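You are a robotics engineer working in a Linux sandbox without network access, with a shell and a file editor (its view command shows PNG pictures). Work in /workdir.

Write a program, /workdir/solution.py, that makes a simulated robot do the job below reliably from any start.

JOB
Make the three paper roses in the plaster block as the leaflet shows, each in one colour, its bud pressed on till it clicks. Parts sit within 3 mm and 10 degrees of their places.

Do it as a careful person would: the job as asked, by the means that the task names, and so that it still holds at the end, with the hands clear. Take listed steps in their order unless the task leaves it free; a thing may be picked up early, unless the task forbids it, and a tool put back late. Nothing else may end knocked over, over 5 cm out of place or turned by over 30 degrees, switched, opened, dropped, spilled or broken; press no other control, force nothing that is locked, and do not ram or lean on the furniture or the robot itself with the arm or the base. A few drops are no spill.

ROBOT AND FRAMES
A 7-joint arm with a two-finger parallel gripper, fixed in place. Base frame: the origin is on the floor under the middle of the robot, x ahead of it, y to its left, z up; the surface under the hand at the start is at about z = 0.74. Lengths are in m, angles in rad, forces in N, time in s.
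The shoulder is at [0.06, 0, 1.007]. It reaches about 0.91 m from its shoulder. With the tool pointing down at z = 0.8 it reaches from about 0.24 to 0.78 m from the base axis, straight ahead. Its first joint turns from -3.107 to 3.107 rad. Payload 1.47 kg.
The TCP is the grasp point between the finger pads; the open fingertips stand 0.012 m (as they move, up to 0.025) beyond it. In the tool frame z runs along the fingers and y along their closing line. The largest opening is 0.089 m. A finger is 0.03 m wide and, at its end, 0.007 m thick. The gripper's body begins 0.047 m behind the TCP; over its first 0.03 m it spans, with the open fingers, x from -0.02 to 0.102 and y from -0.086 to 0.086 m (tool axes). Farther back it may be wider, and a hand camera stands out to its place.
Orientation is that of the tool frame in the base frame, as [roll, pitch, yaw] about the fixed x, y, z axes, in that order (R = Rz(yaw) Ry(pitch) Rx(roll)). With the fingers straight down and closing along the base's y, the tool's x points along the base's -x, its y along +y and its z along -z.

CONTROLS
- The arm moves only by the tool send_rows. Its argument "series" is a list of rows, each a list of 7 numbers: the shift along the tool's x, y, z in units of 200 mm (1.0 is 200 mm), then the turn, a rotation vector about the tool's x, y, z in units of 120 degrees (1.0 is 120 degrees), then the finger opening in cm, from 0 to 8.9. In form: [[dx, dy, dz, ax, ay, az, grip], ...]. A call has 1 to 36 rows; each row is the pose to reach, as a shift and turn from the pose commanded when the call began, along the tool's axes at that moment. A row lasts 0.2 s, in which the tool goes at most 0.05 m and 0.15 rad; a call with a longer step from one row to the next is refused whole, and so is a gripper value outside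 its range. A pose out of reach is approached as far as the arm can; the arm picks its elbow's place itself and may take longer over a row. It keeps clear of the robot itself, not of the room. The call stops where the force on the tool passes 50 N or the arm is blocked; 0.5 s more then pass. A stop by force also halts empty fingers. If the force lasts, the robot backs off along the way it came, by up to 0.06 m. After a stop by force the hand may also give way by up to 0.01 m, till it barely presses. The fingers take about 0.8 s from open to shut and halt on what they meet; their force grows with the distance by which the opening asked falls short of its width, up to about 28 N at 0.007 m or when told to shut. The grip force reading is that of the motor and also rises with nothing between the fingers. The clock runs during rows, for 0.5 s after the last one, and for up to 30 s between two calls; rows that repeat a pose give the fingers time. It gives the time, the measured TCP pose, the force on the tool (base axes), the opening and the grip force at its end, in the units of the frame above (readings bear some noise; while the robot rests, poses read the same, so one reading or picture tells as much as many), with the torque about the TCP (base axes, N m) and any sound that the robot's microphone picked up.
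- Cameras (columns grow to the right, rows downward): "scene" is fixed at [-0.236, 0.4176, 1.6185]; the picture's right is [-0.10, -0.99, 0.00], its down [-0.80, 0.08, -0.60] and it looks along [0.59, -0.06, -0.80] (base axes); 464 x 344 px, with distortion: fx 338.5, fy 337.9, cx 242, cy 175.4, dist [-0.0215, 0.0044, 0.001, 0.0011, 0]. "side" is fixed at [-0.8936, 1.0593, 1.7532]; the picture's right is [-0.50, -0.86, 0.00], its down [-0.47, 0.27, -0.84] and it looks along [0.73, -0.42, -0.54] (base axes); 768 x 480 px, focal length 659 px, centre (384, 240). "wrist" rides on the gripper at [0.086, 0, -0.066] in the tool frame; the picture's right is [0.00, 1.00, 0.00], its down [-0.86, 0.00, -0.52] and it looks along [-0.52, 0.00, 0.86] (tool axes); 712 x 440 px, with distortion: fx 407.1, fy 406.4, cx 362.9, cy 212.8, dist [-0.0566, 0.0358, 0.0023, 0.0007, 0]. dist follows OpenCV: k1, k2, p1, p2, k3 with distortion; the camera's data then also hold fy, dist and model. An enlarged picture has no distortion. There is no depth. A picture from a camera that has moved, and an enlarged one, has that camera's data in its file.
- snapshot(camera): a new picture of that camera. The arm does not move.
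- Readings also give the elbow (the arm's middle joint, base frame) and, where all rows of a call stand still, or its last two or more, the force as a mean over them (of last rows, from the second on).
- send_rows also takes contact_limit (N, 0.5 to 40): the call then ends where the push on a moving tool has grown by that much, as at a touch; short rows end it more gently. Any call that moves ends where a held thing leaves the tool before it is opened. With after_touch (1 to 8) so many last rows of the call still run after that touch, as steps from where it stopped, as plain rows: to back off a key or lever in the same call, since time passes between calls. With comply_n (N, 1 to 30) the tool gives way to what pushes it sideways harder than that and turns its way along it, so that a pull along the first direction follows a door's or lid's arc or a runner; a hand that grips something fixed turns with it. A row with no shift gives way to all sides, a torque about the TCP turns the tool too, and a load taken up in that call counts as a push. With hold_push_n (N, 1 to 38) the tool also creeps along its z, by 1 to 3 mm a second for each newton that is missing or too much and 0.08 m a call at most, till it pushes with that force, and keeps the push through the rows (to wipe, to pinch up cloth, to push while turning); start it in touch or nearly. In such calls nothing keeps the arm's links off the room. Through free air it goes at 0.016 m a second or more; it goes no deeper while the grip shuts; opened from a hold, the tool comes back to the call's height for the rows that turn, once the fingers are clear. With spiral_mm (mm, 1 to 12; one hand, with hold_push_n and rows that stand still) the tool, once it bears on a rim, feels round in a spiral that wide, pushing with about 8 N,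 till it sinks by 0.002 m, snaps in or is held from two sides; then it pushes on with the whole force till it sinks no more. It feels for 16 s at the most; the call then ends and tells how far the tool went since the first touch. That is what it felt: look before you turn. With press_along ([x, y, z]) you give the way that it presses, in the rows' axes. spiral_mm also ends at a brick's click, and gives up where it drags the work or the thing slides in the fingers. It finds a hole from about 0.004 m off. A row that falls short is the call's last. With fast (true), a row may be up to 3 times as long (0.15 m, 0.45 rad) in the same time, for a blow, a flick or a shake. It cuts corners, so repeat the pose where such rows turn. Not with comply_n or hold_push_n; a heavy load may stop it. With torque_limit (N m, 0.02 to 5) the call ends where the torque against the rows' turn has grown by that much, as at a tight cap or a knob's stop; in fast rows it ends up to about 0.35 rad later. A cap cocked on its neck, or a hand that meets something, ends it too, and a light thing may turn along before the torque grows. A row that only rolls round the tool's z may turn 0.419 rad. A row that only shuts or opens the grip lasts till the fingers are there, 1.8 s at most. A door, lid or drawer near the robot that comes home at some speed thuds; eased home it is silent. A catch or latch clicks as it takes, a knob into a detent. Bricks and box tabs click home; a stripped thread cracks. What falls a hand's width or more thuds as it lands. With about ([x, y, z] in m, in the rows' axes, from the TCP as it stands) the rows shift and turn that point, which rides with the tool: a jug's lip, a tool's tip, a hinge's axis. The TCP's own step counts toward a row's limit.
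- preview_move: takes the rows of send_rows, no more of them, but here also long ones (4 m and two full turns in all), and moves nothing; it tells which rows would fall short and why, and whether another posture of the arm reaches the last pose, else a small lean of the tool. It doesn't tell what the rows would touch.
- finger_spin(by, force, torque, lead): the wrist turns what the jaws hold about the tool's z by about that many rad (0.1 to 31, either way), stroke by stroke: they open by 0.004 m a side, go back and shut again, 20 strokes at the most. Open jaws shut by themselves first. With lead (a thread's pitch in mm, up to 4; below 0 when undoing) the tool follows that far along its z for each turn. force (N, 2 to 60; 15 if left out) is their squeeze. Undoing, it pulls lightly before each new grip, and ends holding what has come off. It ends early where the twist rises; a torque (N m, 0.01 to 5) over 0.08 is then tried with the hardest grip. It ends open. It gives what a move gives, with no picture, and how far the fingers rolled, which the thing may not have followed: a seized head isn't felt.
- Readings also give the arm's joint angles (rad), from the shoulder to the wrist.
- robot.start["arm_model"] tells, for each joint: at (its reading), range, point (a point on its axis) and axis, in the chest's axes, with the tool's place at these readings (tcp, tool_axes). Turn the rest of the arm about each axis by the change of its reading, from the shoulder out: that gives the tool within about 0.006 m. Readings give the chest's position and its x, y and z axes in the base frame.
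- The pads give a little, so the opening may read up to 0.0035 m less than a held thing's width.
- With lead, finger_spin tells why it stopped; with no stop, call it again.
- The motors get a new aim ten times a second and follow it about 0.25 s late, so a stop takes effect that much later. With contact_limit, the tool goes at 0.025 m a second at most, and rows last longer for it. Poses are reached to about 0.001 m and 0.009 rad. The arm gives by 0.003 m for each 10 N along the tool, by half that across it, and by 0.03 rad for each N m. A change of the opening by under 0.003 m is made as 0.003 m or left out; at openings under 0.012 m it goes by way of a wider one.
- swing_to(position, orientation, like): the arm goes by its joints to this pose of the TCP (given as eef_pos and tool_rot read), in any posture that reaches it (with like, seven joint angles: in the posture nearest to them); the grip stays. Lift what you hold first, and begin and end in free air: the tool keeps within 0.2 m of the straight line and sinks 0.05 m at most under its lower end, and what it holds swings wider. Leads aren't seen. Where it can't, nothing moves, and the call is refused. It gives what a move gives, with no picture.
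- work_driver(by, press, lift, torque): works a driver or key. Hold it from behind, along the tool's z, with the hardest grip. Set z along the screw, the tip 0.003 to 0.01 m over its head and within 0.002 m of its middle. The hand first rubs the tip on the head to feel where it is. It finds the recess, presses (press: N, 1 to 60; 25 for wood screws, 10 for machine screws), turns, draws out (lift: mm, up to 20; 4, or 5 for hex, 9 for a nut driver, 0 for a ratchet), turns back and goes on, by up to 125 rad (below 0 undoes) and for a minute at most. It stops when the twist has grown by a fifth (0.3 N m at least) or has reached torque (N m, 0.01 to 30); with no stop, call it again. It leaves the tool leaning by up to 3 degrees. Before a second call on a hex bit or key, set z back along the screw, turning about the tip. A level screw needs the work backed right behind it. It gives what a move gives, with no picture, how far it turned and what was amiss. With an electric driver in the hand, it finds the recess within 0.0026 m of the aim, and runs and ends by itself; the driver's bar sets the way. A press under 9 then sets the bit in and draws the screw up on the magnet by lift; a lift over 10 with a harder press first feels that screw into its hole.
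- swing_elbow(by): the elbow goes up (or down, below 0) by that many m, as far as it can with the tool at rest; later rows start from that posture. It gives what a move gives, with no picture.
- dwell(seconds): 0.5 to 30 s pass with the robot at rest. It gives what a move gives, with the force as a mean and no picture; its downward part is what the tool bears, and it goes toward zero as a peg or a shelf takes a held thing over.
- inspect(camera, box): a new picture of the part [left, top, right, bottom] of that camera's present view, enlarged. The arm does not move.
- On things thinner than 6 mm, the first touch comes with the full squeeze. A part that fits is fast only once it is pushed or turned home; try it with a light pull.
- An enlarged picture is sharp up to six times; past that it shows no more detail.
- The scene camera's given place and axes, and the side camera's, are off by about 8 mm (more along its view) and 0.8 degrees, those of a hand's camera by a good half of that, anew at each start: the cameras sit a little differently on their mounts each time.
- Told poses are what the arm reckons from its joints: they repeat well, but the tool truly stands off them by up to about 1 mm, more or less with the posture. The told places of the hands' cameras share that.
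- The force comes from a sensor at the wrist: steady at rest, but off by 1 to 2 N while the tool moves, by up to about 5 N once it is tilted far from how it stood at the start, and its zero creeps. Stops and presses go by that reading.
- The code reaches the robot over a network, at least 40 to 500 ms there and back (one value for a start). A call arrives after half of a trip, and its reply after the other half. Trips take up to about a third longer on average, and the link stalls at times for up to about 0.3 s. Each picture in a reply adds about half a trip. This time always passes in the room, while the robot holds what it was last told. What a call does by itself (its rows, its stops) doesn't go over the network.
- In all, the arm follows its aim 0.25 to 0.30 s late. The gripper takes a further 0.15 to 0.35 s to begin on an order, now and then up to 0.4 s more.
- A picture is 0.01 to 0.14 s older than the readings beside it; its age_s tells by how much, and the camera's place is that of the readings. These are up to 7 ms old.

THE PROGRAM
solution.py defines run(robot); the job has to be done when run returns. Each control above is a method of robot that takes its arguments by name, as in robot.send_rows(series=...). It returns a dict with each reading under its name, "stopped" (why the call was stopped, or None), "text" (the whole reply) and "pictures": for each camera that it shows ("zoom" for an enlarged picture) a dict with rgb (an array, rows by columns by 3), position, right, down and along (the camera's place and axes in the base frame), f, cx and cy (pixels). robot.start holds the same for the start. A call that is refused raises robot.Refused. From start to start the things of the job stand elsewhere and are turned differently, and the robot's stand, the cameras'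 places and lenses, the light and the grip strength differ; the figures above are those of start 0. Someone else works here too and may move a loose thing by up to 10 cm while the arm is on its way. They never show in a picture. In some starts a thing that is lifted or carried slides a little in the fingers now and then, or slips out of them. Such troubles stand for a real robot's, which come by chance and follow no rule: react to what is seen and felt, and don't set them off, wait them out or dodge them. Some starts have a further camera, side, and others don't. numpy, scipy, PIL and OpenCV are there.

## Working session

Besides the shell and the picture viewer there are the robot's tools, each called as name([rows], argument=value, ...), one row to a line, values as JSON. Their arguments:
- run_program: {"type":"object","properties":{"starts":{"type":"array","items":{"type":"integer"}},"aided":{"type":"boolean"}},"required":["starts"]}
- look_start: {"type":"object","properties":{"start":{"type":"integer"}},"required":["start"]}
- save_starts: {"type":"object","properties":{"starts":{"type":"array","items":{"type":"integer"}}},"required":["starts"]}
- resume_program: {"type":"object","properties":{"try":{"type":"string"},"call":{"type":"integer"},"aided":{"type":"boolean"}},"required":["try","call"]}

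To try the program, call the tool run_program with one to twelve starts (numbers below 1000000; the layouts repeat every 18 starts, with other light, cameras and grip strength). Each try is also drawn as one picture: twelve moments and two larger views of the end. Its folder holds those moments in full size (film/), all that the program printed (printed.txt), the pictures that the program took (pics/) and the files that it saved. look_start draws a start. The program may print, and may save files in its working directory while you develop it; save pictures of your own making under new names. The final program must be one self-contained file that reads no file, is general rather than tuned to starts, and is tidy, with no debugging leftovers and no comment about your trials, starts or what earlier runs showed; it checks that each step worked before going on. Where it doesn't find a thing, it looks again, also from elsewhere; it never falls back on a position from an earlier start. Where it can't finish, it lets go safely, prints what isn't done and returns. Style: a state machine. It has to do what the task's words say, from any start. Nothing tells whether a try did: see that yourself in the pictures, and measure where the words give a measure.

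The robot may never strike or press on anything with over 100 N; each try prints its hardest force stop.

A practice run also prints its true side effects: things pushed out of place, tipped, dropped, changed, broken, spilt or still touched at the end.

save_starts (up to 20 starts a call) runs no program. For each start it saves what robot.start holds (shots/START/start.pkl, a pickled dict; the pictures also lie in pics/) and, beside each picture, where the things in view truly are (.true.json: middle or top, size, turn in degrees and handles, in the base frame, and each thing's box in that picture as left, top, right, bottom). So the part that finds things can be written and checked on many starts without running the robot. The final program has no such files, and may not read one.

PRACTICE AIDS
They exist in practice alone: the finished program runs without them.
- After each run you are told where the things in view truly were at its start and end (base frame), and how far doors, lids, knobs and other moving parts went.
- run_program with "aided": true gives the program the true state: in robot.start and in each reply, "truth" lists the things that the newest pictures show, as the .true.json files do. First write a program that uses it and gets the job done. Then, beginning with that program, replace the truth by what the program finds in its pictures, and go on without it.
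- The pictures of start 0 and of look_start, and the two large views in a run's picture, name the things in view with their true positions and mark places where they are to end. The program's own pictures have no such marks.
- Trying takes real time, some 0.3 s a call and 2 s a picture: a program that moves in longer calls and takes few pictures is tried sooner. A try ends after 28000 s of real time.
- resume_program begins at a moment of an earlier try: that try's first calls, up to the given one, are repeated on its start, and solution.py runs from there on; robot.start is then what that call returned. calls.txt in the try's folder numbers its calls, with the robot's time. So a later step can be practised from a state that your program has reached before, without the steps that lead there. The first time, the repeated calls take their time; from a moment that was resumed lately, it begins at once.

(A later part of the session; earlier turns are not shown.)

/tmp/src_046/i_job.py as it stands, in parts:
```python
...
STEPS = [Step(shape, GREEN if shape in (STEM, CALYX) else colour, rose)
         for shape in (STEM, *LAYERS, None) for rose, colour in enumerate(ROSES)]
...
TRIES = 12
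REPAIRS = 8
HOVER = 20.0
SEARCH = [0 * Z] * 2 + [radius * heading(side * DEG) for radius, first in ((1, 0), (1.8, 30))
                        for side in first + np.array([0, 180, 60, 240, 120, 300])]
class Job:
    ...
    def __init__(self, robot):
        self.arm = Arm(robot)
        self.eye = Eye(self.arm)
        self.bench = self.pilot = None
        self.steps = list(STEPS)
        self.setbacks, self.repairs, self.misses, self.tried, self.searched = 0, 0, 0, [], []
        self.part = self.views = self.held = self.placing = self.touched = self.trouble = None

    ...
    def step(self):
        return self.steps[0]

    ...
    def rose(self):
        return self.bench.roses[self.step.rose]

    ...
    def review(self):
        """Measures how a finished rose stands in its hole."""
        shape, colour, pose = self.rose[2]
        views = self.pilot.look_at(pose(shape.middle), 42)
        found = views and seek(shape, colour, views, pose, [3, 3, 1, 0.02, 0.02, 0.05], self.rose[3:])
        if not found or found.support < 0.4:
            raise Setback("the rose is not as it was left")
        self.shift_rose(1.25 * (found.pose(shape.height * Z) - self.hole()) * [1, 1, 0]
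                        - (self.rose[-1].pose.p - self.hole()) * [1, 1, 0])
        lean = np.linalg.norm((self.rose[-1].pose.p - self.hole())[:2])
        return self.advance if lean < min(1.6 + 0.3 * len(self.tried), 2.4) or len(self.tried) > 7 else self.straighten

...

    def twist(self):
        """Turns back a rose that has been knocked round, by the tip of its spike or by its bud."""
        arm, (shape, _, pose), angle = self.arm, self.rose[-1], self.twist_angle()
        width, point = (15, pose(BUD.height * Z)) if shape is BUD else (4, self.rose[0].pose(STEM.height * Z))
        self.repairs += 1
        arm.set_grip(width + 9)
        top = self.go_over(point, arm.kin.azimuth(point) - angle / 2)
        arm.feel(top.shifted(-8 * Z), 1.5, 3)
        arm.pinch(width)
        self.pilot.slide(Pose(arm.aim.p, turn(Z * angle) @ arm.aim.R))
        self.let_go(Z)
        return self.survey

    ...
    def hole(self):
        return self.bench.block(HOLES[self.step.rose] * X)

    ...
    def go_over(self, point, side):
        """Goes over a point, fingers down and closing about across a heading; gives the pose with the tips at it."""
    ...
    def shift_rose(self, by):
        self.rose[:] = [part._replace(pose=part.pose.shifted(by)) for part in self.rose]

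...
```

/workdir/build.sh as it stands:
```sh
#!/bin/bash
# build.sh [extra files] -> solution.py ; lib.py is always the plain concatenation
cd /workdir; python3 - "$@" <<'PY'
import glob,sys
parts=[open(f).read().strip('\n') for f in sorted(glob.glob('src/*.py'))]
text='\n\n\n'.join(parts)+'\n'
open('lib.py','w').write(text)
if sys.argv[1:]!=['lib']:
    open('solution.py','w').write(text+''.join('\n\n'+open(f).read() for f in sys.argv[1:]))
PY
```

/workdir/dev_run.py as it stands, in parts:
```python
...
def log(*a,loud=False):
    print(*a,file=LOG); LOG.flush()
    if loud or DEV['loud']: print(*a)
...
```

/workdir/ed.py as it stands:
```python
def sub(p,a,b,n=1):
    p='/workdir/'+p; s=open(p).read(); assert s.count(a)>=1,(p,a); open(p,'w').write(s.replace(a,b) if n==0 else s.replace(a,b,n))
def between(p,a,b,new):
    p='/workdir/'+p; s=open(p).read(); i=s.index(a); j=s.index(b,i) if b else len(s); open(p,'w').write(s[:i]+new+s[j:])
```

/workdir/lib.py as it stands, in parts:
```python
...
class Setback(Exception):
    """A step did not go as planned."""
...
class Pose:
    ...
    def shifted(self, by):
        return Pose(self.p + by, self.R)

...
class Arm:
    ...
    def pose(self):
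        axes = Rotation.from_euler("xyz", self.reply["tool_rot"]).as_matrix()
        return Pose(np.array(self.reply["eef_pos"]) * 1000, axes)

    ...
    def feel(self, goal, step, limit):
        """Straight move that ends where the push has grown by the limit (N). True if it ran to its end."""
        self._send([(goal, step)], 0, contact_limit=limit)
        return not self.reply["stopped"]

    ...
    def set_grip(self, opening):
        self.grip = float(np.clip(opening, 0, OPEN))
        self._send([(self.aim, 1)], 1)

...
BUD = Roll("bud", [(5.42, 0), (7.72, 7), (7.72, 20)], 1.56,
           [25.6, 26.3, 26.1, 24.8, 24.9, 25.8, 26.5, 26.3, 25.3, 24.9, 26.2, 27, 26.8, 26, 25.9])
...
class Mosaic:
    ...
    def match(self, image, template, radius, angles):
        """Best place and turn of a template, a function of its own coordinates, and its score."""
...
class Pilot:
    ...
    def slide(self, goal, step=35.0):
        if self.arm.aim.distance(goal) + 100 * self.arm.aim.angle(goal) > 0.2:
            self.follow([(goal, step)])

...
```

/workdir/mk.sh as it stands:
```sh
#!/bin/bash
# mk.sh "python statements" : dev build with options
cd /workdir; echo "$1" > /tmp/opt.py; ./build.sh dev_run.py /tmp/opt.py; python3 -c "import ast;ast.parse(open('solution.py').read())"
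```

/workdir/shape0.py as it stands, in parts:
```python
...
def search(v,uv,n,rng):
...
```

```bash
cd /workdir; cat ed.py; python3 - <<'E'
from ed import *
p='src/i_job.py'
sub(p,'''REPAIRS = 8
''','''REPAIRS = 8
NUDGES = 20
''')
sub(p,'''        self.setbacks, self.repairs, self.misses, self.tried, self.searched = 0, 0, 0, [], []
''','''        self.setbacks = self.repairs = self.nudges = self.misses = 0
        self.tried, self.searched = [], []
''')
between(p,'''        lean = np.linalg.norm((self.rose[-1].pose.p - self.hole())[:2])''','''    def twist(self):''','''        if np.linalg.norm((self.rose[-1].pose.p - self.hole())[:2]) < 2 + self.nudges / NUDGES:
            return self.advance
        self.trouble = "a rose does not stay upright"
        return self.straighten if self.nudges < NUDGES else self.give_up

    def straighten(self):
        """Brings a leaning rose upright by nearly shutting the fingers round its bud, allowing for the last miss.

        This may shake the other roses, so they are checked again afterwards.
        """
        arm, bud = self.arm, self.rose[-1].pose
        by, beyond = (self.hole() - bud.p) * [1, 1, 0], 0 * Z
        for last in self.tried[-1:]:
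            beyond = np.clip(last.p - self.hole() + 0.4 * (by @ last.R[:, 1]) * last.R[:, 1], -2, 2) * [1, 1, 0]
        self.nudges += 1
        self.steps += [step for step in STEPS if not step.shape and step not in self.steps]
        arm.set_grip(36)
        top = self.go_over(bud(BUD.height * Z) + 0.9 * by + beyond, np.arctan2(by[0], -by[1]))
        self.tried.append(top)
        if not arm.feel(top.shifted(-7.5 * Z), 1.5, 3):
            raise Setback("the fingers met something beside the bud")
        arm.set_grip(16.5)
        arm.set_grip(30)
        self.pilot.slide(top.shifted(40 * Z), 12)
        self.shift_rose(by)
        return self.review

''')
E
sed -n '/def review/,/def twist/p' src/i_job.py; ./lg.sh 046_start70 3 3 | head -150
```

```text
def sub(p,a,b,n=1):
    p='/workdir/'+p; s=open(p).read(); assert s.count(a)>=1,(p,a); open(p,'w').write(s.replace(a,b) if n==0 else s.replace(a,b,n))
def between(p,a,b,new):
    p='/workdir/'+p; s=open(p).read(); i=s.index(a); j=s.index(b,i) if b else len(s); open(p,'w').write(s[:i]+new+s[j:])
    def review(self):
        """Measures how a finished rose stands in its hole."""
        shape, colour, pose = self.rose[2]
        views = self.pilot.look_at(pose(shape.middle), 42)
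        found = views and seek(shape, colour, views, pose, [3, 3, 1, 0.02, 0.02, 0.05], self.rose[3:])
        if not found or found.support < 0.4:
            raise Setback("the rose is not as it was left")
        self.shift_rose(1.25 * (found.pose(shape.height * Z) - self.hole()) * [1, 1, 0]
                        - (self.rose[-1].pose.p - self.hole()) * [1, 1, 0])
        if np.linalg.norm((self.rose[-1].pose.p - self.hole())[:2]) < 2 + self.nudges / NUDGES:
            return self.advance
        self.trouble = "a rose does not stay upright"
        return self.straighten if self.nudges < NUDGES else self.give_up

    def straighten(self):
        """Brings a leaning rose upright by nearly shutting the fingers round its bud, allowing for the last miss.

        This may shake the other roses, so they are checked again afterwards.
        """
        arm, bud = self.arm, self.rose[-1].pose
        by, beyond = (self.hole() - bud.p) * [1, 1, 0], 0 * Z
        for last in self.tried[-1:]:
            beyond = np.clip(last.p - self.hole() + 0.4 * (by @ last.R[:, 1]) * last.R[:, 1], -2, 2) * [1, 1, 0]
        self.nudges += 1
        self.steps += [step for step in STEPS if not step.shape and step not in self.steps]
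        arm.set_grip(36)
        top = self.go_over(bud(BUD.height * Z) + 0.9 * by + beyond, np.arctan2(by[0], -by[1]))
        self.tried.append(top)
        if not arm.feel(top.shifted(-7.5 * Z), 1.5, 3):
            raise Setback("the fingers met something beside the bud")
        arm.set_grip(16.5)
        arm.set_grip(30)
        self.pilot.slide(top.shifted(40 * Z), 12)
        self.shift_rose(by)
        return self.review

    def twist(self):
3:locate calyx 0 call 148 t 222 real 389
 149 swing 0 p [341.5 352. 915. ] w 13.9/0 F [ 1.1 0.1 -0.7] q [ 0.82 -0.16 0.04 2.46 0.2 0.57 0.24] want [ 0.85 -0.16 0.02 2.46 0.19 0.57 0.24] [341.35 351.54 915.25]
 150 swing 0 p [246.7 409.4 905.8] w 13.9/0 F [ 1.1 0. -1.2] q [ 1.19 -0.21 -0.01 2.69 0.35 0.13 -0.42] want [ 1.18 -0.21 -0. 2.69 0.36 0.13 -0.44] [246.57 409.13 905.42]
 recognise calyx #[51, 52] sup 0.92 det 0.95 n 272 [212.52 488.19 757.89] tilt 0.3 spin 19.2 
3:grasp calyx 0 call 153 t 229 real 397
 choose_grasp (0.1s) cost 0.0 open 65 in part: [ 0. 0. 25.66] tilt 180.0 spin -30.0 tool [212.42 488.15 783.55] tilt 179.7 spin 172.6
 fit calyx #[53] sup 0.88 det 0.92 n 136 [212.02 488. 757.96] tilt 0.3 spin 19.1 moved [-0.49 -0.15 0.07] 0.4deg
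 158 send_ 9 {'contact_limit': 4} p [212.1 488.5 784.2] w 64.9/0 F [ 0.3 -0.1 -0.6] 
 held calyx #[54] sup 0.85 det 0.88 n 128 [211.45 487.15 812.43] tilt 0.7 spin 19.0 moved [-0.31 -0.45 -0.03] 0.5deg
 measure_held (0.0s) held [-1.09 0.13 26.46] axis [ 0.01 -0.01 -1. ]
3:align calyx 0 call 161 t 241 real 415
 163 swing 0 p [453.7 343.1 950. ] w 51.3/15 F [ 0.6 -0.1 -0.5] q [0.7 0.18 0.02 1.88 0.01 1.07 0.04] want [ 0.71 0.18 -0. 1.87 0.01 1.08 0.04] [454.45 342.23 950.25]
 seek stem #[55, 56] sup 0.71 det 0.83 n 640 [497.08 336.83 755.64] tilt 0.1 spin -111.5 moved [ 1.18 -0.12 1.07] 0.2deg
 bring (0.0s) err [-0.78 0.43 -0.31] part err [-0.76 0.5 -0.31] at [496.17 337.43 914.33] seat [496.93 336.93 863.64] cost 1.0 x [0.78 0.62 0.01] z [ 0. 0.01 -1. ]
 held calyx #[57] sup 0.87 det 0.91 n 127 [494.71 333.6 914.97] tilt 12.7 spin 5.2 moved [-2.06 -2.9 0.52] 13.2deg
 measure_held (1.2s) held [-4.59 2.18 25.76] axis [ 0.03 -0.23 -0.97]
 seek spike #[55, 56, 57] sup 0.93 det 0.00 n 154 [496.88 336.98 755.55] tilt 0.0 spin -111.7 moved [-0.14 0.06 -0.09] 0.0deg
3:insert calyx 0 call 168 t 250 real 433
 bring (0.0s) err [-0.16 0.02 0.04] part err [-0.11 0.09 0.03] at [496.68 337.08 897.58] seat [496.79 336.99 863.55] cost 1.6 x [0.75 0.66 0.03] z [-0.13 0.19 -0.97]
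 171 send_ 9 {'contact_limit': 5} p [502.4 337.3 916.8] w 51.3/15 F [ 1.4 -0.1 3.7] 
3:align calyx 0 call 172 t 260 real 446
 174 swing 0 p [505.5 326.2 955.4] w 51.3/15 F [ 0.8 -0.2 -0.7] q [ 0.54 0.38 0.08 1.57 0.05 1.31 -1.19] want [ 0.59 0.37 0.02 1.57 0.07 1.31 -1.2 ] [505.63 326.04 955.32]
 175 swing 0 p [515.4 310.8 956.9] w 51.3/15 F [ 0.2 -0.1 -0.7] q [ 0.61 0.46 0.04 1.42 -0.12 1.47 -2.14] want [ 0.64 0.46 0. 1.43 -0.1 1.46 -2.15] [514.98 310.58 957.04]
 seek stem #[58, 59] sup 0.69 det 0.89 n 644 [497.66 337. 755.62] tilt 0.1 spin -111.7 moved [0.73 0.1 0.07] 0.1deg
 bring (0.0s) err [-0.37 0.14 -0.24] part err [-0.47 0.1 -0.24] at [496.97 337.24 914.38] seat [497.44 337.14 863.62] cost 1.5 x [-0.95 0.32 0.03] z [-0.1 -0.2 -0.97]
 held calyx #[60] sup 0.86 det 0.90 n 128 [496.91 337.32 914.53] tilt 0.1 spin 128.1 moved [-0.07 0.08 0.15] 0.2deg
 measure_held (0.0s) held [-4.44 2.2 25.61] axis [ 0.03 -0.23 -0.97]
 seek spike #[58, 59, 60] sup 0.94 det 0.00 n 138 [497.56 337.13 755.41] tilt 0.1 spin -111.7 moved [-0. -0.13 -0.21] 0.1deg
3:insert calyx 0 call 180 t 269 real 466
 bring (0.0s) err [0.24 0.08 0.22] part err [0.14 0.05 0.22] at [497.56 337.04 897.62] seat [497.42 336.99 863.41] cost 1.5 x [-0.95 0.32 0.03] z [-0.1 -0.2 -0.97]
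 184 send_ 9 {'contact_limit': 5} p [495.4 342.1 916.5] w 51.3/15 F [ 0.2 -0.4 4.2] 
3:align calyx 0 call 185 t 279 real 479
 seek stem #[61, 62] sup 0.70 det 0.89 n 642 [497.36 336.89 755.67] tilt 0.2 spin -111.7 moved [-0.27 0.04 0.26] 0.2deg
 bring (0.0s) err [ 0.02 -0.14 0.16] part err [-0.08 -0.17 0.15] at [496.96 336.94 914.82] seat [497.04 337.11 863.67] cost 1.5 x [-0.95 0.32 0.03] z [-0.1 -0.2 -0.97]
 held calyx #[63] sup 0.86 det 0.91 n 128 [496.93 337. 914.92] tilt 0.1 spin 128.1 moved [-0.04 0.06 0.1 ] 0.2deg
 measure_held (0.0s) held [-4.34 2.22 25.52] axis [ 0.03 -0.23 -0.97]
 seek spike #[61, 62, 63] sup 0.94 det 0.00 n 140 [497.14 337.15 755.5 ] tilt 0.1 spin -111.7 moved [-0.01 -0.13 -0.17] 0.1deg
3:insert calyx 0 call 191 t 285 real 491
 bring (0.0s) err [-0.04 0.04 -0.38] part err [-0.14 0.04 -0.39] at [498.17 337.01 897.11] seat [497.02 336.97 863.5 ] cost 1.5 x [-0.95 0.32 0.03] z [-0.1 -0.21 -0.97]
 193 send_ 9 {'contact_limit': 5} p [497. 341.6 916.7] w 51.3/15 F [ 0.5 -0.4 4. ] 
3:align calyx 0 call 194 t 291 real 501
 seek stem #[64, 65] sup 0.70 det 0.89 n 643 [497.38 337.11 755.67] tilt 0.3 spin -111.7 moved [0.29 0.44 0.16] 0.3deg
 bring (0.0s) err [ 0.12 0.04 -0.14] part err [ 0.02 0.04 -0.15] at [497.28 337.61 914.51] seat [497.26 337.57 863.67] cost 1.5 x [-0.95 0.32 0.03] z [-0.1 -0.21 -0.97]
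 held calyx #[66] sup 0.86 det 0.90 n 128 [497.27 337.64 914.59] tilt 0.1 spin 128.1 moved [-0.02 0.03 0.07] 0.2deg
 measure_held (0.0s) held [-4.27 2.24 25.45] axis [ 0.03 -0.23 -0.97]
 seek spike #[64, 65, 66] sup 0.93 det 0.00 n 140 [497.2 337.53 755.63] tilt 0.0 spin -111.7 moved [-0.04 -0.01 -0.04] 0.0deg
3:insert calyx 0 call 200 t 296 real 513
 bring (0.0s) err [ 0. -0.03 -0.14] part err [-0.09 -0. -0.15] at [495.82 337.56 897.48] seat [497.22 337.56 863.63] cost 1.5 x [-0.95 0.32 0.03] z [-0.1 -0.21 -0.97]
 203 send_ 9 {'contact_limit': 5} p [494.4 343.5 916.7] w 51.3/15 F [ 0.2 -0.1 3.8] 
3:align calyx 0 call 204 t 304 real 522
 seek stem #[67, 68] sup 0.69 det 0.89 n 644 [497.19 337. 755.62] tilt 0.2 spin -111.7 moved [-0.02 -0.34 -0.01] 0.2deg
 bring (0.0s) err [-0.48 0.28 -0.23] part err [-0.45 0.27 -0.23] at [496.75 337.62 914.4 ] seat [497.2 337.35 863.62] cost 1.5 x [-0.95 0.32 0.03] z [-0.1 -0.21 -0.97]
 held calyx #[69] sup 0.86 det 0.90 n 128 [496.76 337.64 914.45] tilt 0.3 spin 128.2 moved [-0. 0.02 0.05] 0.2deg
 measure_held (0.0s) held [-4.22 2.25 25.4 ] axis [ 0.03 -0.23 -0.97]
 seek spike #[67, 68, 69] sup 0.94 det 0.00 n 138 [497.21 337.39 755.5 ] tilt 0.0 spin -111.7 moved [ 0.04 0.02 -0.12] 0.0deg
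3:insert calyx 0 call 210 t 310 real 534
 bring (0.0s) err [-0.32 0.24 -0.26] part err [-0.28 0.26 -0.26] at [497.61 338.76 897.24] seat [497.23 337.38 863.5 ] cost 1.6 x [-0.95 0.32 0.03] z [-0.1 -0.21 -0.97]
 212 send_ 9 {'contact_limit': 5} p [496.6 343.1 916.7] w 51.3/15 F [ 0.4 -0.2 4.1] 
SETBACK 3:insert calyx call 213: the part does not go into its place
3:recover calyx 0 call 213 t 317 real 542
 held calyx #[70] sup 0.85 det 0.90 n 128 [498.38 339.23 929.06] tilt 0.2 spin 128.2 moved [-0.05 0. 0.01] 0.1deg
 measure_held (0.0s) held [-4.17 2.25 25.39] axis [ 0.03 -0.23 -0.97]
3:align calyx 0 call 215 t 318 real 546
 seek stem #[71, 72] sup 0.69 det 0.90 n 644 [497.25 336.94 755.68] tilt 0.2 spin -111.7 moved [-0.06 -0.25 0.18] 0.2deg
 bring (0.0s) err [-0.3 -0.05 0.57] part err [-0.27 -0.09 0.58] at [496.86 337.13 915.26] seat [497.12 337.23 863.68] cost 1.6 x [-0.95 0.32 0.03] z [-0.1 -0.21 -0.97]
 held calyx #[73] sup 0.86 det 0.90 n 128 [496.87 337.14 915.27] tilt 0.2 spin 128.2 moved [ 0.01 -0. 0. ] 0.2deg
 measure_held (0.0s) held [-4.17 2.26 25.39] axis [ 0.03 -0.23 -0.97]
 seek spike #[71, 72, 73] sup 0.94 det 0.00 n 142 [497.14 337.28 755.56] tilt 0.0 spin -111.7 moved [-0. 0.02 -0.12] 0.0deg
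3:insert calyx 0 call 221 t 324 real 556
 bring (0.0s) err [ 0.04 0.03 -0.01] part err [ 0.06 0.04 -0.01] at [496.53 336.15 897.56] seat [497.12 337.24 863.56] cost 1.6 x [-0.95 0.32 0.03] z [-0.1 -0.21 -0.97]
 223 send_ 9 {'contact_limit': 5} p [495.2 341.1 917.1] w 51.3/20 F [ 0.5 -0.2 0.7] STOP 9 
3:align calyx 0 call 224 t 331 real 563
 seek stem #[74, 75] sup 0.69 det 0.90 n 641 [497.48 337.06 755.71] tilt 0.2 spin -111.7 moved [ 0.2 -0.07 0.15] 0.2deg
 bring (0.0s) err [ 0.38 -0.09 -0.06] part err [ 0.4 -0.08 -0.05] at [497.63 337.15 914.66] seat [497.22 337.23 863.71] cost 1.6 x [-0.95 0.32 0.03] z [-0.1 -0.21 -0.97]
 held calyx #[76] sup 0.85 det 0.88 n 128 [497.65 337.17 914.68] tilt 0.2 spin 128.2 moved [0.01 0.02 0.02] 0.2deg
 measure_held (0.0s) held [-4.14 2.29 25.36] axis [ 0.03 -0.23 -0.97]
 seek spike #[74, 75, 76] sup 0.94 det 0.00 n 145 [497.25 337.38 755.52] tilt 0.1 spin -111.7 moved [-0.06 -0. -0.19] 0.1deg
3:insert calyx 0 call 230 t 337 real 576
 bring (0.0s) err [0.57 0.41 0.26] part err [0.6 0.45 0.26] at [497.11 338.79 897.78] seat [497.16 337.21 863.52] cost 1.6 x [-0.95 0.32 0.03] z [-0.1 -0.21 -0.97]
 236 send_ 9 {'contact_limit': 5} p [495.4 343.3 916.9] w 51.3/21 F [ 0.3 -0.2 4.1] 
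3:align calyx 0 call 237 t 352 real 596
 seek stem #[77, 78] sup 0.69 det 0.88 n 644 [497.34 336.89 755.57] tilt 0.2 spin -111.6 moved [-0.06 -0.22 0.05] 0.2deg
 bring (0.0s) err [ 0.31 0.2 -0.49] part err [ 0.37 0.24 -0.49] at [497.34 337.28 914.08] seat [496.97 337.05 863.57] cost 1.6 x [-0.95 0.32 0.03] z [-0.1 -0.21 -0.97]
 held calyx #[79] sup 0.86 det 0.89 n 128 [497.35 337.3 914.08] tilt 0.4 spin 128.2 moved [-0. 0. -0.] 0.2deg
 measure_held (0.0s) held [-4.12 2.31 25.36] axis [ 0.03 -0.24 -0.97]
 seek spike #[77, 78, 79] sup 0.95 det 0.00 n 140 [496.98 337.28 755.59] tilt 0.1 spin -111.7 moved [-0.12 0.04 0.02] 0.1deg
3:insert calyx 0 call 243 t 357 real 608
 bring (0.0s) err [ 0.35 -0.14 -0.51] part err [ 0.42 -0.03 -0.52] at [497.9 335.91 897.07] seat [496.83 337.06 863.59] cost 1.6 x [-0.95 0.32 0.03] z [-0.11 -0.21 -0.97]
 245 send_ 9 {'contact_limit': 5} p [496.1 340.2 913. ] w 51.3/20 F [ 0.6 -0.1 -0.5] 
 246 send_ 13 {'contact_limit': 5} p [495. 341.2 888.1] w 51.3/20 F [ 0.3 0. -0.7] 
3:release calyx 0 call 246 t 365 real 619
3:verify calyx 0 call 248 t 369 real 623
 seek calyx #[80, 81] sup 0.82 det 0.80 n 272 [496.63 337.74 863. ] tilt 0.6 spin 128.0 moved [ 0.21 0.74 -0.59] 0.7deg
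```

```bash
cd /workdir && cat t_miss.py; python3 - <<'E'
import re,glob,numpy as np
np.set_printoptions(precision=1,suppress=True)
from collections import Counter
cnt=Counter()
for run in sorted(glob.glob('runs/030*')+glob.glob('runs/043*')+glob.glob('runs/046*')):
    L=open(run+'/log.txt').read().split('\n')
    for i,l in enumerate(L):
        m=re.match(r'(\d+):insert (\w+)',l)
        if not m: continue
        blk=[]
        for x in L[i+1:]:
            if re.match(r'\d+:\w+',x): nxt=x; break
            blk.append(x)
        b=[k for k,x in enumerate(blk) if 'bring' in x]
        if not b: continue
        b=b[0]; P=lambda x:np.float64(re.search(r' p \[(.*?)\]',x)[1].split()); F=lambda x:np.float64(re.search(r' F \[(.*?)\]',x)[1].split())
        pre=[x for x in blk[:b] if ' p [' in x]; post=[x for x in blk[b:] if 'contact_limit' in x]
        if not pre or not post: continue
        sunk=(P(pre[-1])-P(post[0]))[2]; dF=F(post[0])-F(pre[-1]); ok='release' in nxt
        cnt[m[2],ok]+=1
        held=[x for x in L[i-8:i] if 'measure_held' in x]
        if not ok or sunk<8: print(run[5:],m[1],m[2],f'sunk {sunk:.1f}',dF,'STOP' if 'stopped' in post[0] else '',ok,held[-1].split('held')[-1] if held else '')
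print(cnt)
E
```

```text
from sv import *
run=sys.argv[1]; P=np.float64(sys.argv[2].split(',')); a,b=map(int,sys.argv[3].split(':'))
V=views(run); ims=[]
COL=np.uint8([(0,0,0),(60,60,60),(160,140,120),(60,130,190),(0,200,0),(0,0,230),(200,255,255),(255,100,255),(255,255,255)])
for i in range(a,b):
    v=V[i]; px=v.project(P)
    if v.contains(px) and v.camera.local(P)[2]>50:
        x,y=np.int32(px); im=cv2.copyMakeBorder(v.rgb[...,::-1],60,60,60,60,0)[y:y+120,x:x+120]; c=cv2.copyMakeBorder(COL[v.classes],60,60,60,60,0)[y:y+120,x:x+120]
        im=cv2.resize(np.vstack([im,c]),None,fx=2,fy=2,interpolation=0); cv2.putText(im,f'{i} {x},{y}',(3,15),0,.5,(255,255,0)); ims.append(im)
cv2.imwrite('v/a.png',np.hstack(ims))
030_start18 3 calyx sunk 7.9 [-0.2  0.   0. ]  True  [-1.22  0.16 26.17] axis [ 0.01 -0.01 -1.  ]
030_start19 15 bud sunk 1.5 [ 0.1 -0.3  1.8] STOP False  [-27.66  -0.11  19.69] axis [1.   0.   0.01]
030_start22 13 small sunk 4.9 [0.  0.  4.7]  False  [-2.67  0.61 38.26] axis [-0.01 -0.02 -1.  ]
030_start24 14 small sunk 5.2 [0.2 0.3 1.1] STOP False  [-2.41 -0.18 39.07] axis [ 0.02  0.   -1.  ]
030_start26 5 calyx sunk 3.3 [0.3 0.5 0. ] STOP False  [-1.72 -1.4  24.14] axis [ 0.02  0.18 -0.98]
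030_start27 15 bud sunk 2.2 [0.2 0.1 0.2] STOP False  [-26.9    0.22  21.85] axis [ 1.   -0.    0.01]
030_start27 16 bud sunk 0.9 [-0.1 -0.1  0.1] STOP False  [-27.31   0.17  26.71] axis [ 0.98  0.   -0.2 ]
043_start48 16 bud sunk 0.6 [ 0.2 -0.1  1.6] STOP False  [-27.28   0.2   19.95] axis [ 1.   -0.    0.01]
043_start50 4 calyx sunk 4.8 [0.  0.2 0.8] STOP False  [ 0.64 -1.17 24.64] axis [-0.23  0.14 -0.96]
043_start52 15 bud sunk 1.2 [0.  0.3 1.6] STOP False  [-27.7    0.09  20.54] axis [1. 0. 0.]
043_start53 12 small sunk 5.2 [-0.1 -0.1  0.9] STOP False  [-1.61  0.33 39.4 ] axis [ 0.02 -0.01 -1.  ]
043_start54 12 small sunk 5.3 [0.2 0.2 0.8] STOP False  [-2.25  0.11 39.74] axis [ 0.02 -0.   -1.  ]
043_start55 3 calyx sunk 4.2 [0.3 0.1 1. ] STOP False  [-1.34 -1.04 24.35] axis [ 0.02  0.11 -0.99]
043_start58 17 bud sunk 1.6 [-0.7 -0.2  0. ] STOP False  [-28.5    0.07  20.57] axis [ 1.   -0.    0.05]
043_start59 15 bud sunk 0.7 [0.2 0.  2.2] STOP False  [-29.68  -0.03  18.89] axis [ 1. -0. -0.]
046_start60 15 bud sunk 1.4 [-0.2  0.2  2. ] STOP False  [-27.24  -0.11  19.36] axis [1.   0.01 0.02]
046_start61 1 stem sunk 2.0 [-0.1  0.2  0.6] STOP False  [-25.63   0.09 140.86] axis [ 0.2  -0.01 -0.98]
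046_start61 3 calyx sunk 4.8 [-0.1 -0.2  1.1] STOP False  [-2.5   0.72 24.23] axis [ 0.02 -0.1  -0.99]
046_start62 1 stem sunk 2.6 [0.2 0.  0.5] STOP False  [ -1.71   0.06 137.54] axis [ 0.01 -0.   -1.  ]
046_start63 17 bud sunk 1.4 [0.  0.  2.4] STOP False  [-28.61   0.22  19.61] axis [1.   0.01 0.03]
046_start67 12 small sunk 5.6 [ 0.1 -0.3  1.6] STOP False  [-2.09  0.23 39.88] axis [ 0.02 -0.01 -1.  ]
046_start67 15 bud sunk 1.3 [0.2 0.2 2.2] STOP False  [-26.9    0.01  18.23] axis [ 1.    0.   -0.01]
046_start68 17 bud sunk 1.0 [-0.1  0.   2.1] STOP False  [-27.84   0.22  20.81] axis [1.   0.   0.03]
046_start70 3 calyx sunk 6.5 [ 0.4 -0.1  4.5]  False  [-4.59  2.18 25.76] axis [ 0.03 -0.23 -0.97]
046_start70 3 calyx sunk 6.7 [0.1 0.  4.6]  False  [-4.44  2.2  25.61] axis [ 0.03 -0.23 -0.97]
046_start70 3 calyx sunk 5.9 [0.  0.  4.6]  False  [-4.34  2.22 25.52] axis [ 0.03 -0.23 -0.97]
046_start70 3 calyx sunk 6.2 [0.  0.1 4.8]  False  [-4.27  2.24 25.45] axis [ 0.03 -0.23 -0.97]
046_start70 3 calyx sunk 5.9 [ 0.  -0.1  4.6]  False  [-4.22  2.25 25.4 ] axis [ 0.03 -0.23 -0.97]
046_start70 3 calyx sunk 5.8 [-0.2  0.2  1.3] STOP False  [-4.17  2.26 25.39] axis [ 0.03 -0.23 -0.97]
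046_start70 3 calyx sunk 6.2 [0.  0.1 4.5]  False  [-4.14  2.29 25.36] axis [ 0.03 -0.23 -0.97]
046_start71 0 stem sunk 3.1 [ 0.  -0.2  0.3] STOP False  [ -0.01   0.05 137.27] axis [-0.01  0.   -1.  ]
046_start71 12 small sunk 5.7 [ 0.  -0.2  4.7]  False  [-1.4   0.25 39.88] axis [ 0.02 -0.01 -1.  ]
046_start71 13 small sunk 4.8 [0.1 0.1 0.9] STOP False  [-2.79  0.89 35.39] axis [ 0.03 -0.04 -1.  ]
Counter({('stem', True): 111, ('calyx', True): 107, ('large', True): 105, ('medium', True): 105, ('small', True): 105, ('bud', True): 102, ('bud', False): 11, ('calyx', False): 11, ('small', False): 7, ('stem', False): 3})
```

```bash
cd /workdir && for r in 60 66 71; do echo == $r; grep -n -B14 -A3 "fingers did not close" runs/046_start$r/log.txt | grep -v "swing" | cut -c1-200; done
```

```text
== 60
667-   recognise small ring #[132, 133] sup 0.91 det 0.94 n 284 [410.84 235.18 745.14] tilt 0.4 spin 42.0 
668-12:grasp small ring 0 call 447 t 662 real 1039
669-   choose_grasp (0.6s) cost 0.0 open 42 in part: [ 0.    0.   38.52] tilt 180.0 spin -30.0 tool [410.94 234.96 784.02] tilt 179.6 spin -22.1
670-   448 send_ 2  p [488.5 214.7 904.9] w 42.7/0 F [-0.1  0.8 -0.4]  
673-   451 send_ 2  p [410.5 234.1 829.1] w 42.7/0 F [ 0.2  0.1 -0.2]  
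674-   452 picture #134
675-   fit small ring #[134] sup 0.88 det 0.91 n 171 [410.17 233.91 744.86] tilt 0.8 spin 42.4 moved [-0.66 -1.08 -0.65] 1.1deg
676-   453 send_ 3  p [410.  233.7 808.5] w 42.7/0 F [ 0.2  0.2 -0.2]  
677-   454 send_ 9 {'contact_limit': 4} p [410.3 233.7 783.8] w 42.7/0 F [0.2 0.3 0. ]  
678-   455 send_ 2  p [410.3 233.6 783.8] w 23.5/0 F [0.3 0.3 0. ]  
679-   456 send_ 2  p [410.3 233.6 783.8] w 20.9/0 F [0.3 0.1 0. ]  
680-   457 send_ 2  p [410.3 233.6 783.8] w 16.8/0 F [ 0.3  0.1 -0.2]  
681:SETBACK 12:grasp small ring call 457: the fingers did not close on the part
682-12:recover small ring 0 call 457 t 678 real 1054
683-   458 send_ 6  p [410.6 233.8 833.4] w 16.8/0 F [ 0.4  0.  -0.3]  
684-12:survey small ring 0 call 458 t 680 real 1055
== 66
553-   397 send_ 5  p [272.  444.  899.2] w 87.6/0 F [-0.2 -0.3  0.3]  
554-   398 picture #133
555-   recognise large ring #[132, 133] sup 0.95 det 0.94 n 272 [317.48 514.66 748.79] tilt 0.3 spin 11.2 
556-7:grasp large ring 1 call 398 t 614 real 938
557-   choose_grasp (0.2s) cost 0.0 open 69 in part: [ 0.    0.   33.69] tilt 180.0 spin -30.0 tool [317.34 514.74 782.48] tilt 179.7 spin 75.0
558-   399 send_ 2  p [272.  444.  899.2] w 69.5/0 F [-0.1 -0.2  0.5]  
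559-   400 send_ 7  p [317.  515.  827.6] w 69.5/0 F [ 0.1 -0.4  0.3]  
560-   401 picture #134
561-   fit large ring #[134] sup 0.93 det 0.92 n 136 [318.28 515.83 748.3 ] tilt 0.2 spin 11.2 moved [ 0.86  1.18 -0.49] 0.3deg
562-   402 send_ 3  p [318.3 515.7 806.8] w 69.5/0 F [ 0.1 -0.1  0.3]  
563-   403 send_ 9 {'contact_limit': 4} p [318.6 515.7 782. ] w 69.5/0 F [-0.2 -0.2  0.7]  
564-   404 send_ 2  p [318.7 515.8 782. ] w 47.5/0 F [-0.2 -0.1  0.6]  
565-   405 send_ 2  p [318.7 515.8 782. ] w 44.9/0 F [-0.2  0.   0.5]  
566-   406 send_ 2  p [318.7 515.8 782. ] w 41.6/0 F [0.1 0.  0.6]  
567:SETBACK 7:grasp large ring call 406: the fingers did not close on the part
568-7:recover large ring 1 call 406 t 628 real 952
569-   407 send_ 6  p [317.8 516.  832.4] w 41.6/0 F [-0.1 -0.1  0.1]  
570-7:survey large ring 1 call 407 t 630 real 954
== 71
496-   recognise large ring #[99, 100] sup 0.93 det 0.93 n 272 [463.65 -83.51 746.66] tilt 0.8 spin 22.6 
497-8:grasp large ring 2 call 340 t 480 real 784
498-   choose_grasp (0.2s) cost 0.0 open 69 in part: [ 0.    0.   33.69] tilt 180.0 spin 30.0 tool [463.96 -83.85 780.34] tilt 179.2 spin 92.3
499-   341 send_ 2  p [ 502.3 -156.8  904.9] w 69.5/0 F [ 1.1 -0.6  0.6]  
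502-   344 send_ 2  p [463.9 -84.5 825.5] w 69.5/0 F [ 0.3 -0.1 -0.1]  
503-   345 picture #101
504-   fit large ring #[101] sup 0.93 det 0.91 n 136 [463.74 -83.16 746.19] tilt 0.7 spin 22.5 moved [ 0.1   0.37 -0.47] 0.2deg
505-   346 send_ 3  p [464.1 -84.  804.9] w 69.5/0 F [ 0.2 -0.1 -0.1]  
506-   347 send_ 9 {'contact_limit': 4} p [464.2 -83.8 779.9] w 69.5/0 F [ 0.3  0.  -0.1]  
507-   348 send_ 2  p [464.1 -83.8 779.9] w 47.5/0 F [ 0.3 -0.1 -0.1]  
508-   349 send_ 2  p [464.1 -83.8 779.9] w 44.6/0 F [ 0.3 -0.1 -0.1]  
509-   350 send_ 2  p [464.1 -83.8 779.9] w 41.8/0 F [ 0.4 -0.2  0. ]  
510:SETBACK 8:grasp large ring call 350: the fingers did not close on the part
511-8:recover large ring 2 call 350 t 496 real 806
512-   351 send_ 6  p [464.2 -83.6 830.1] w 41.8/0 F [ 0.2 -0.2 -0.4]  
513-8:survey large ring 2 call 351 t 498 real 808
```

```bash
cd /workdir; rm -rf /tmp/src_049; cp -r src /tmp/src_049; ./mk.sh "pass"
```

```text
(no output)
```

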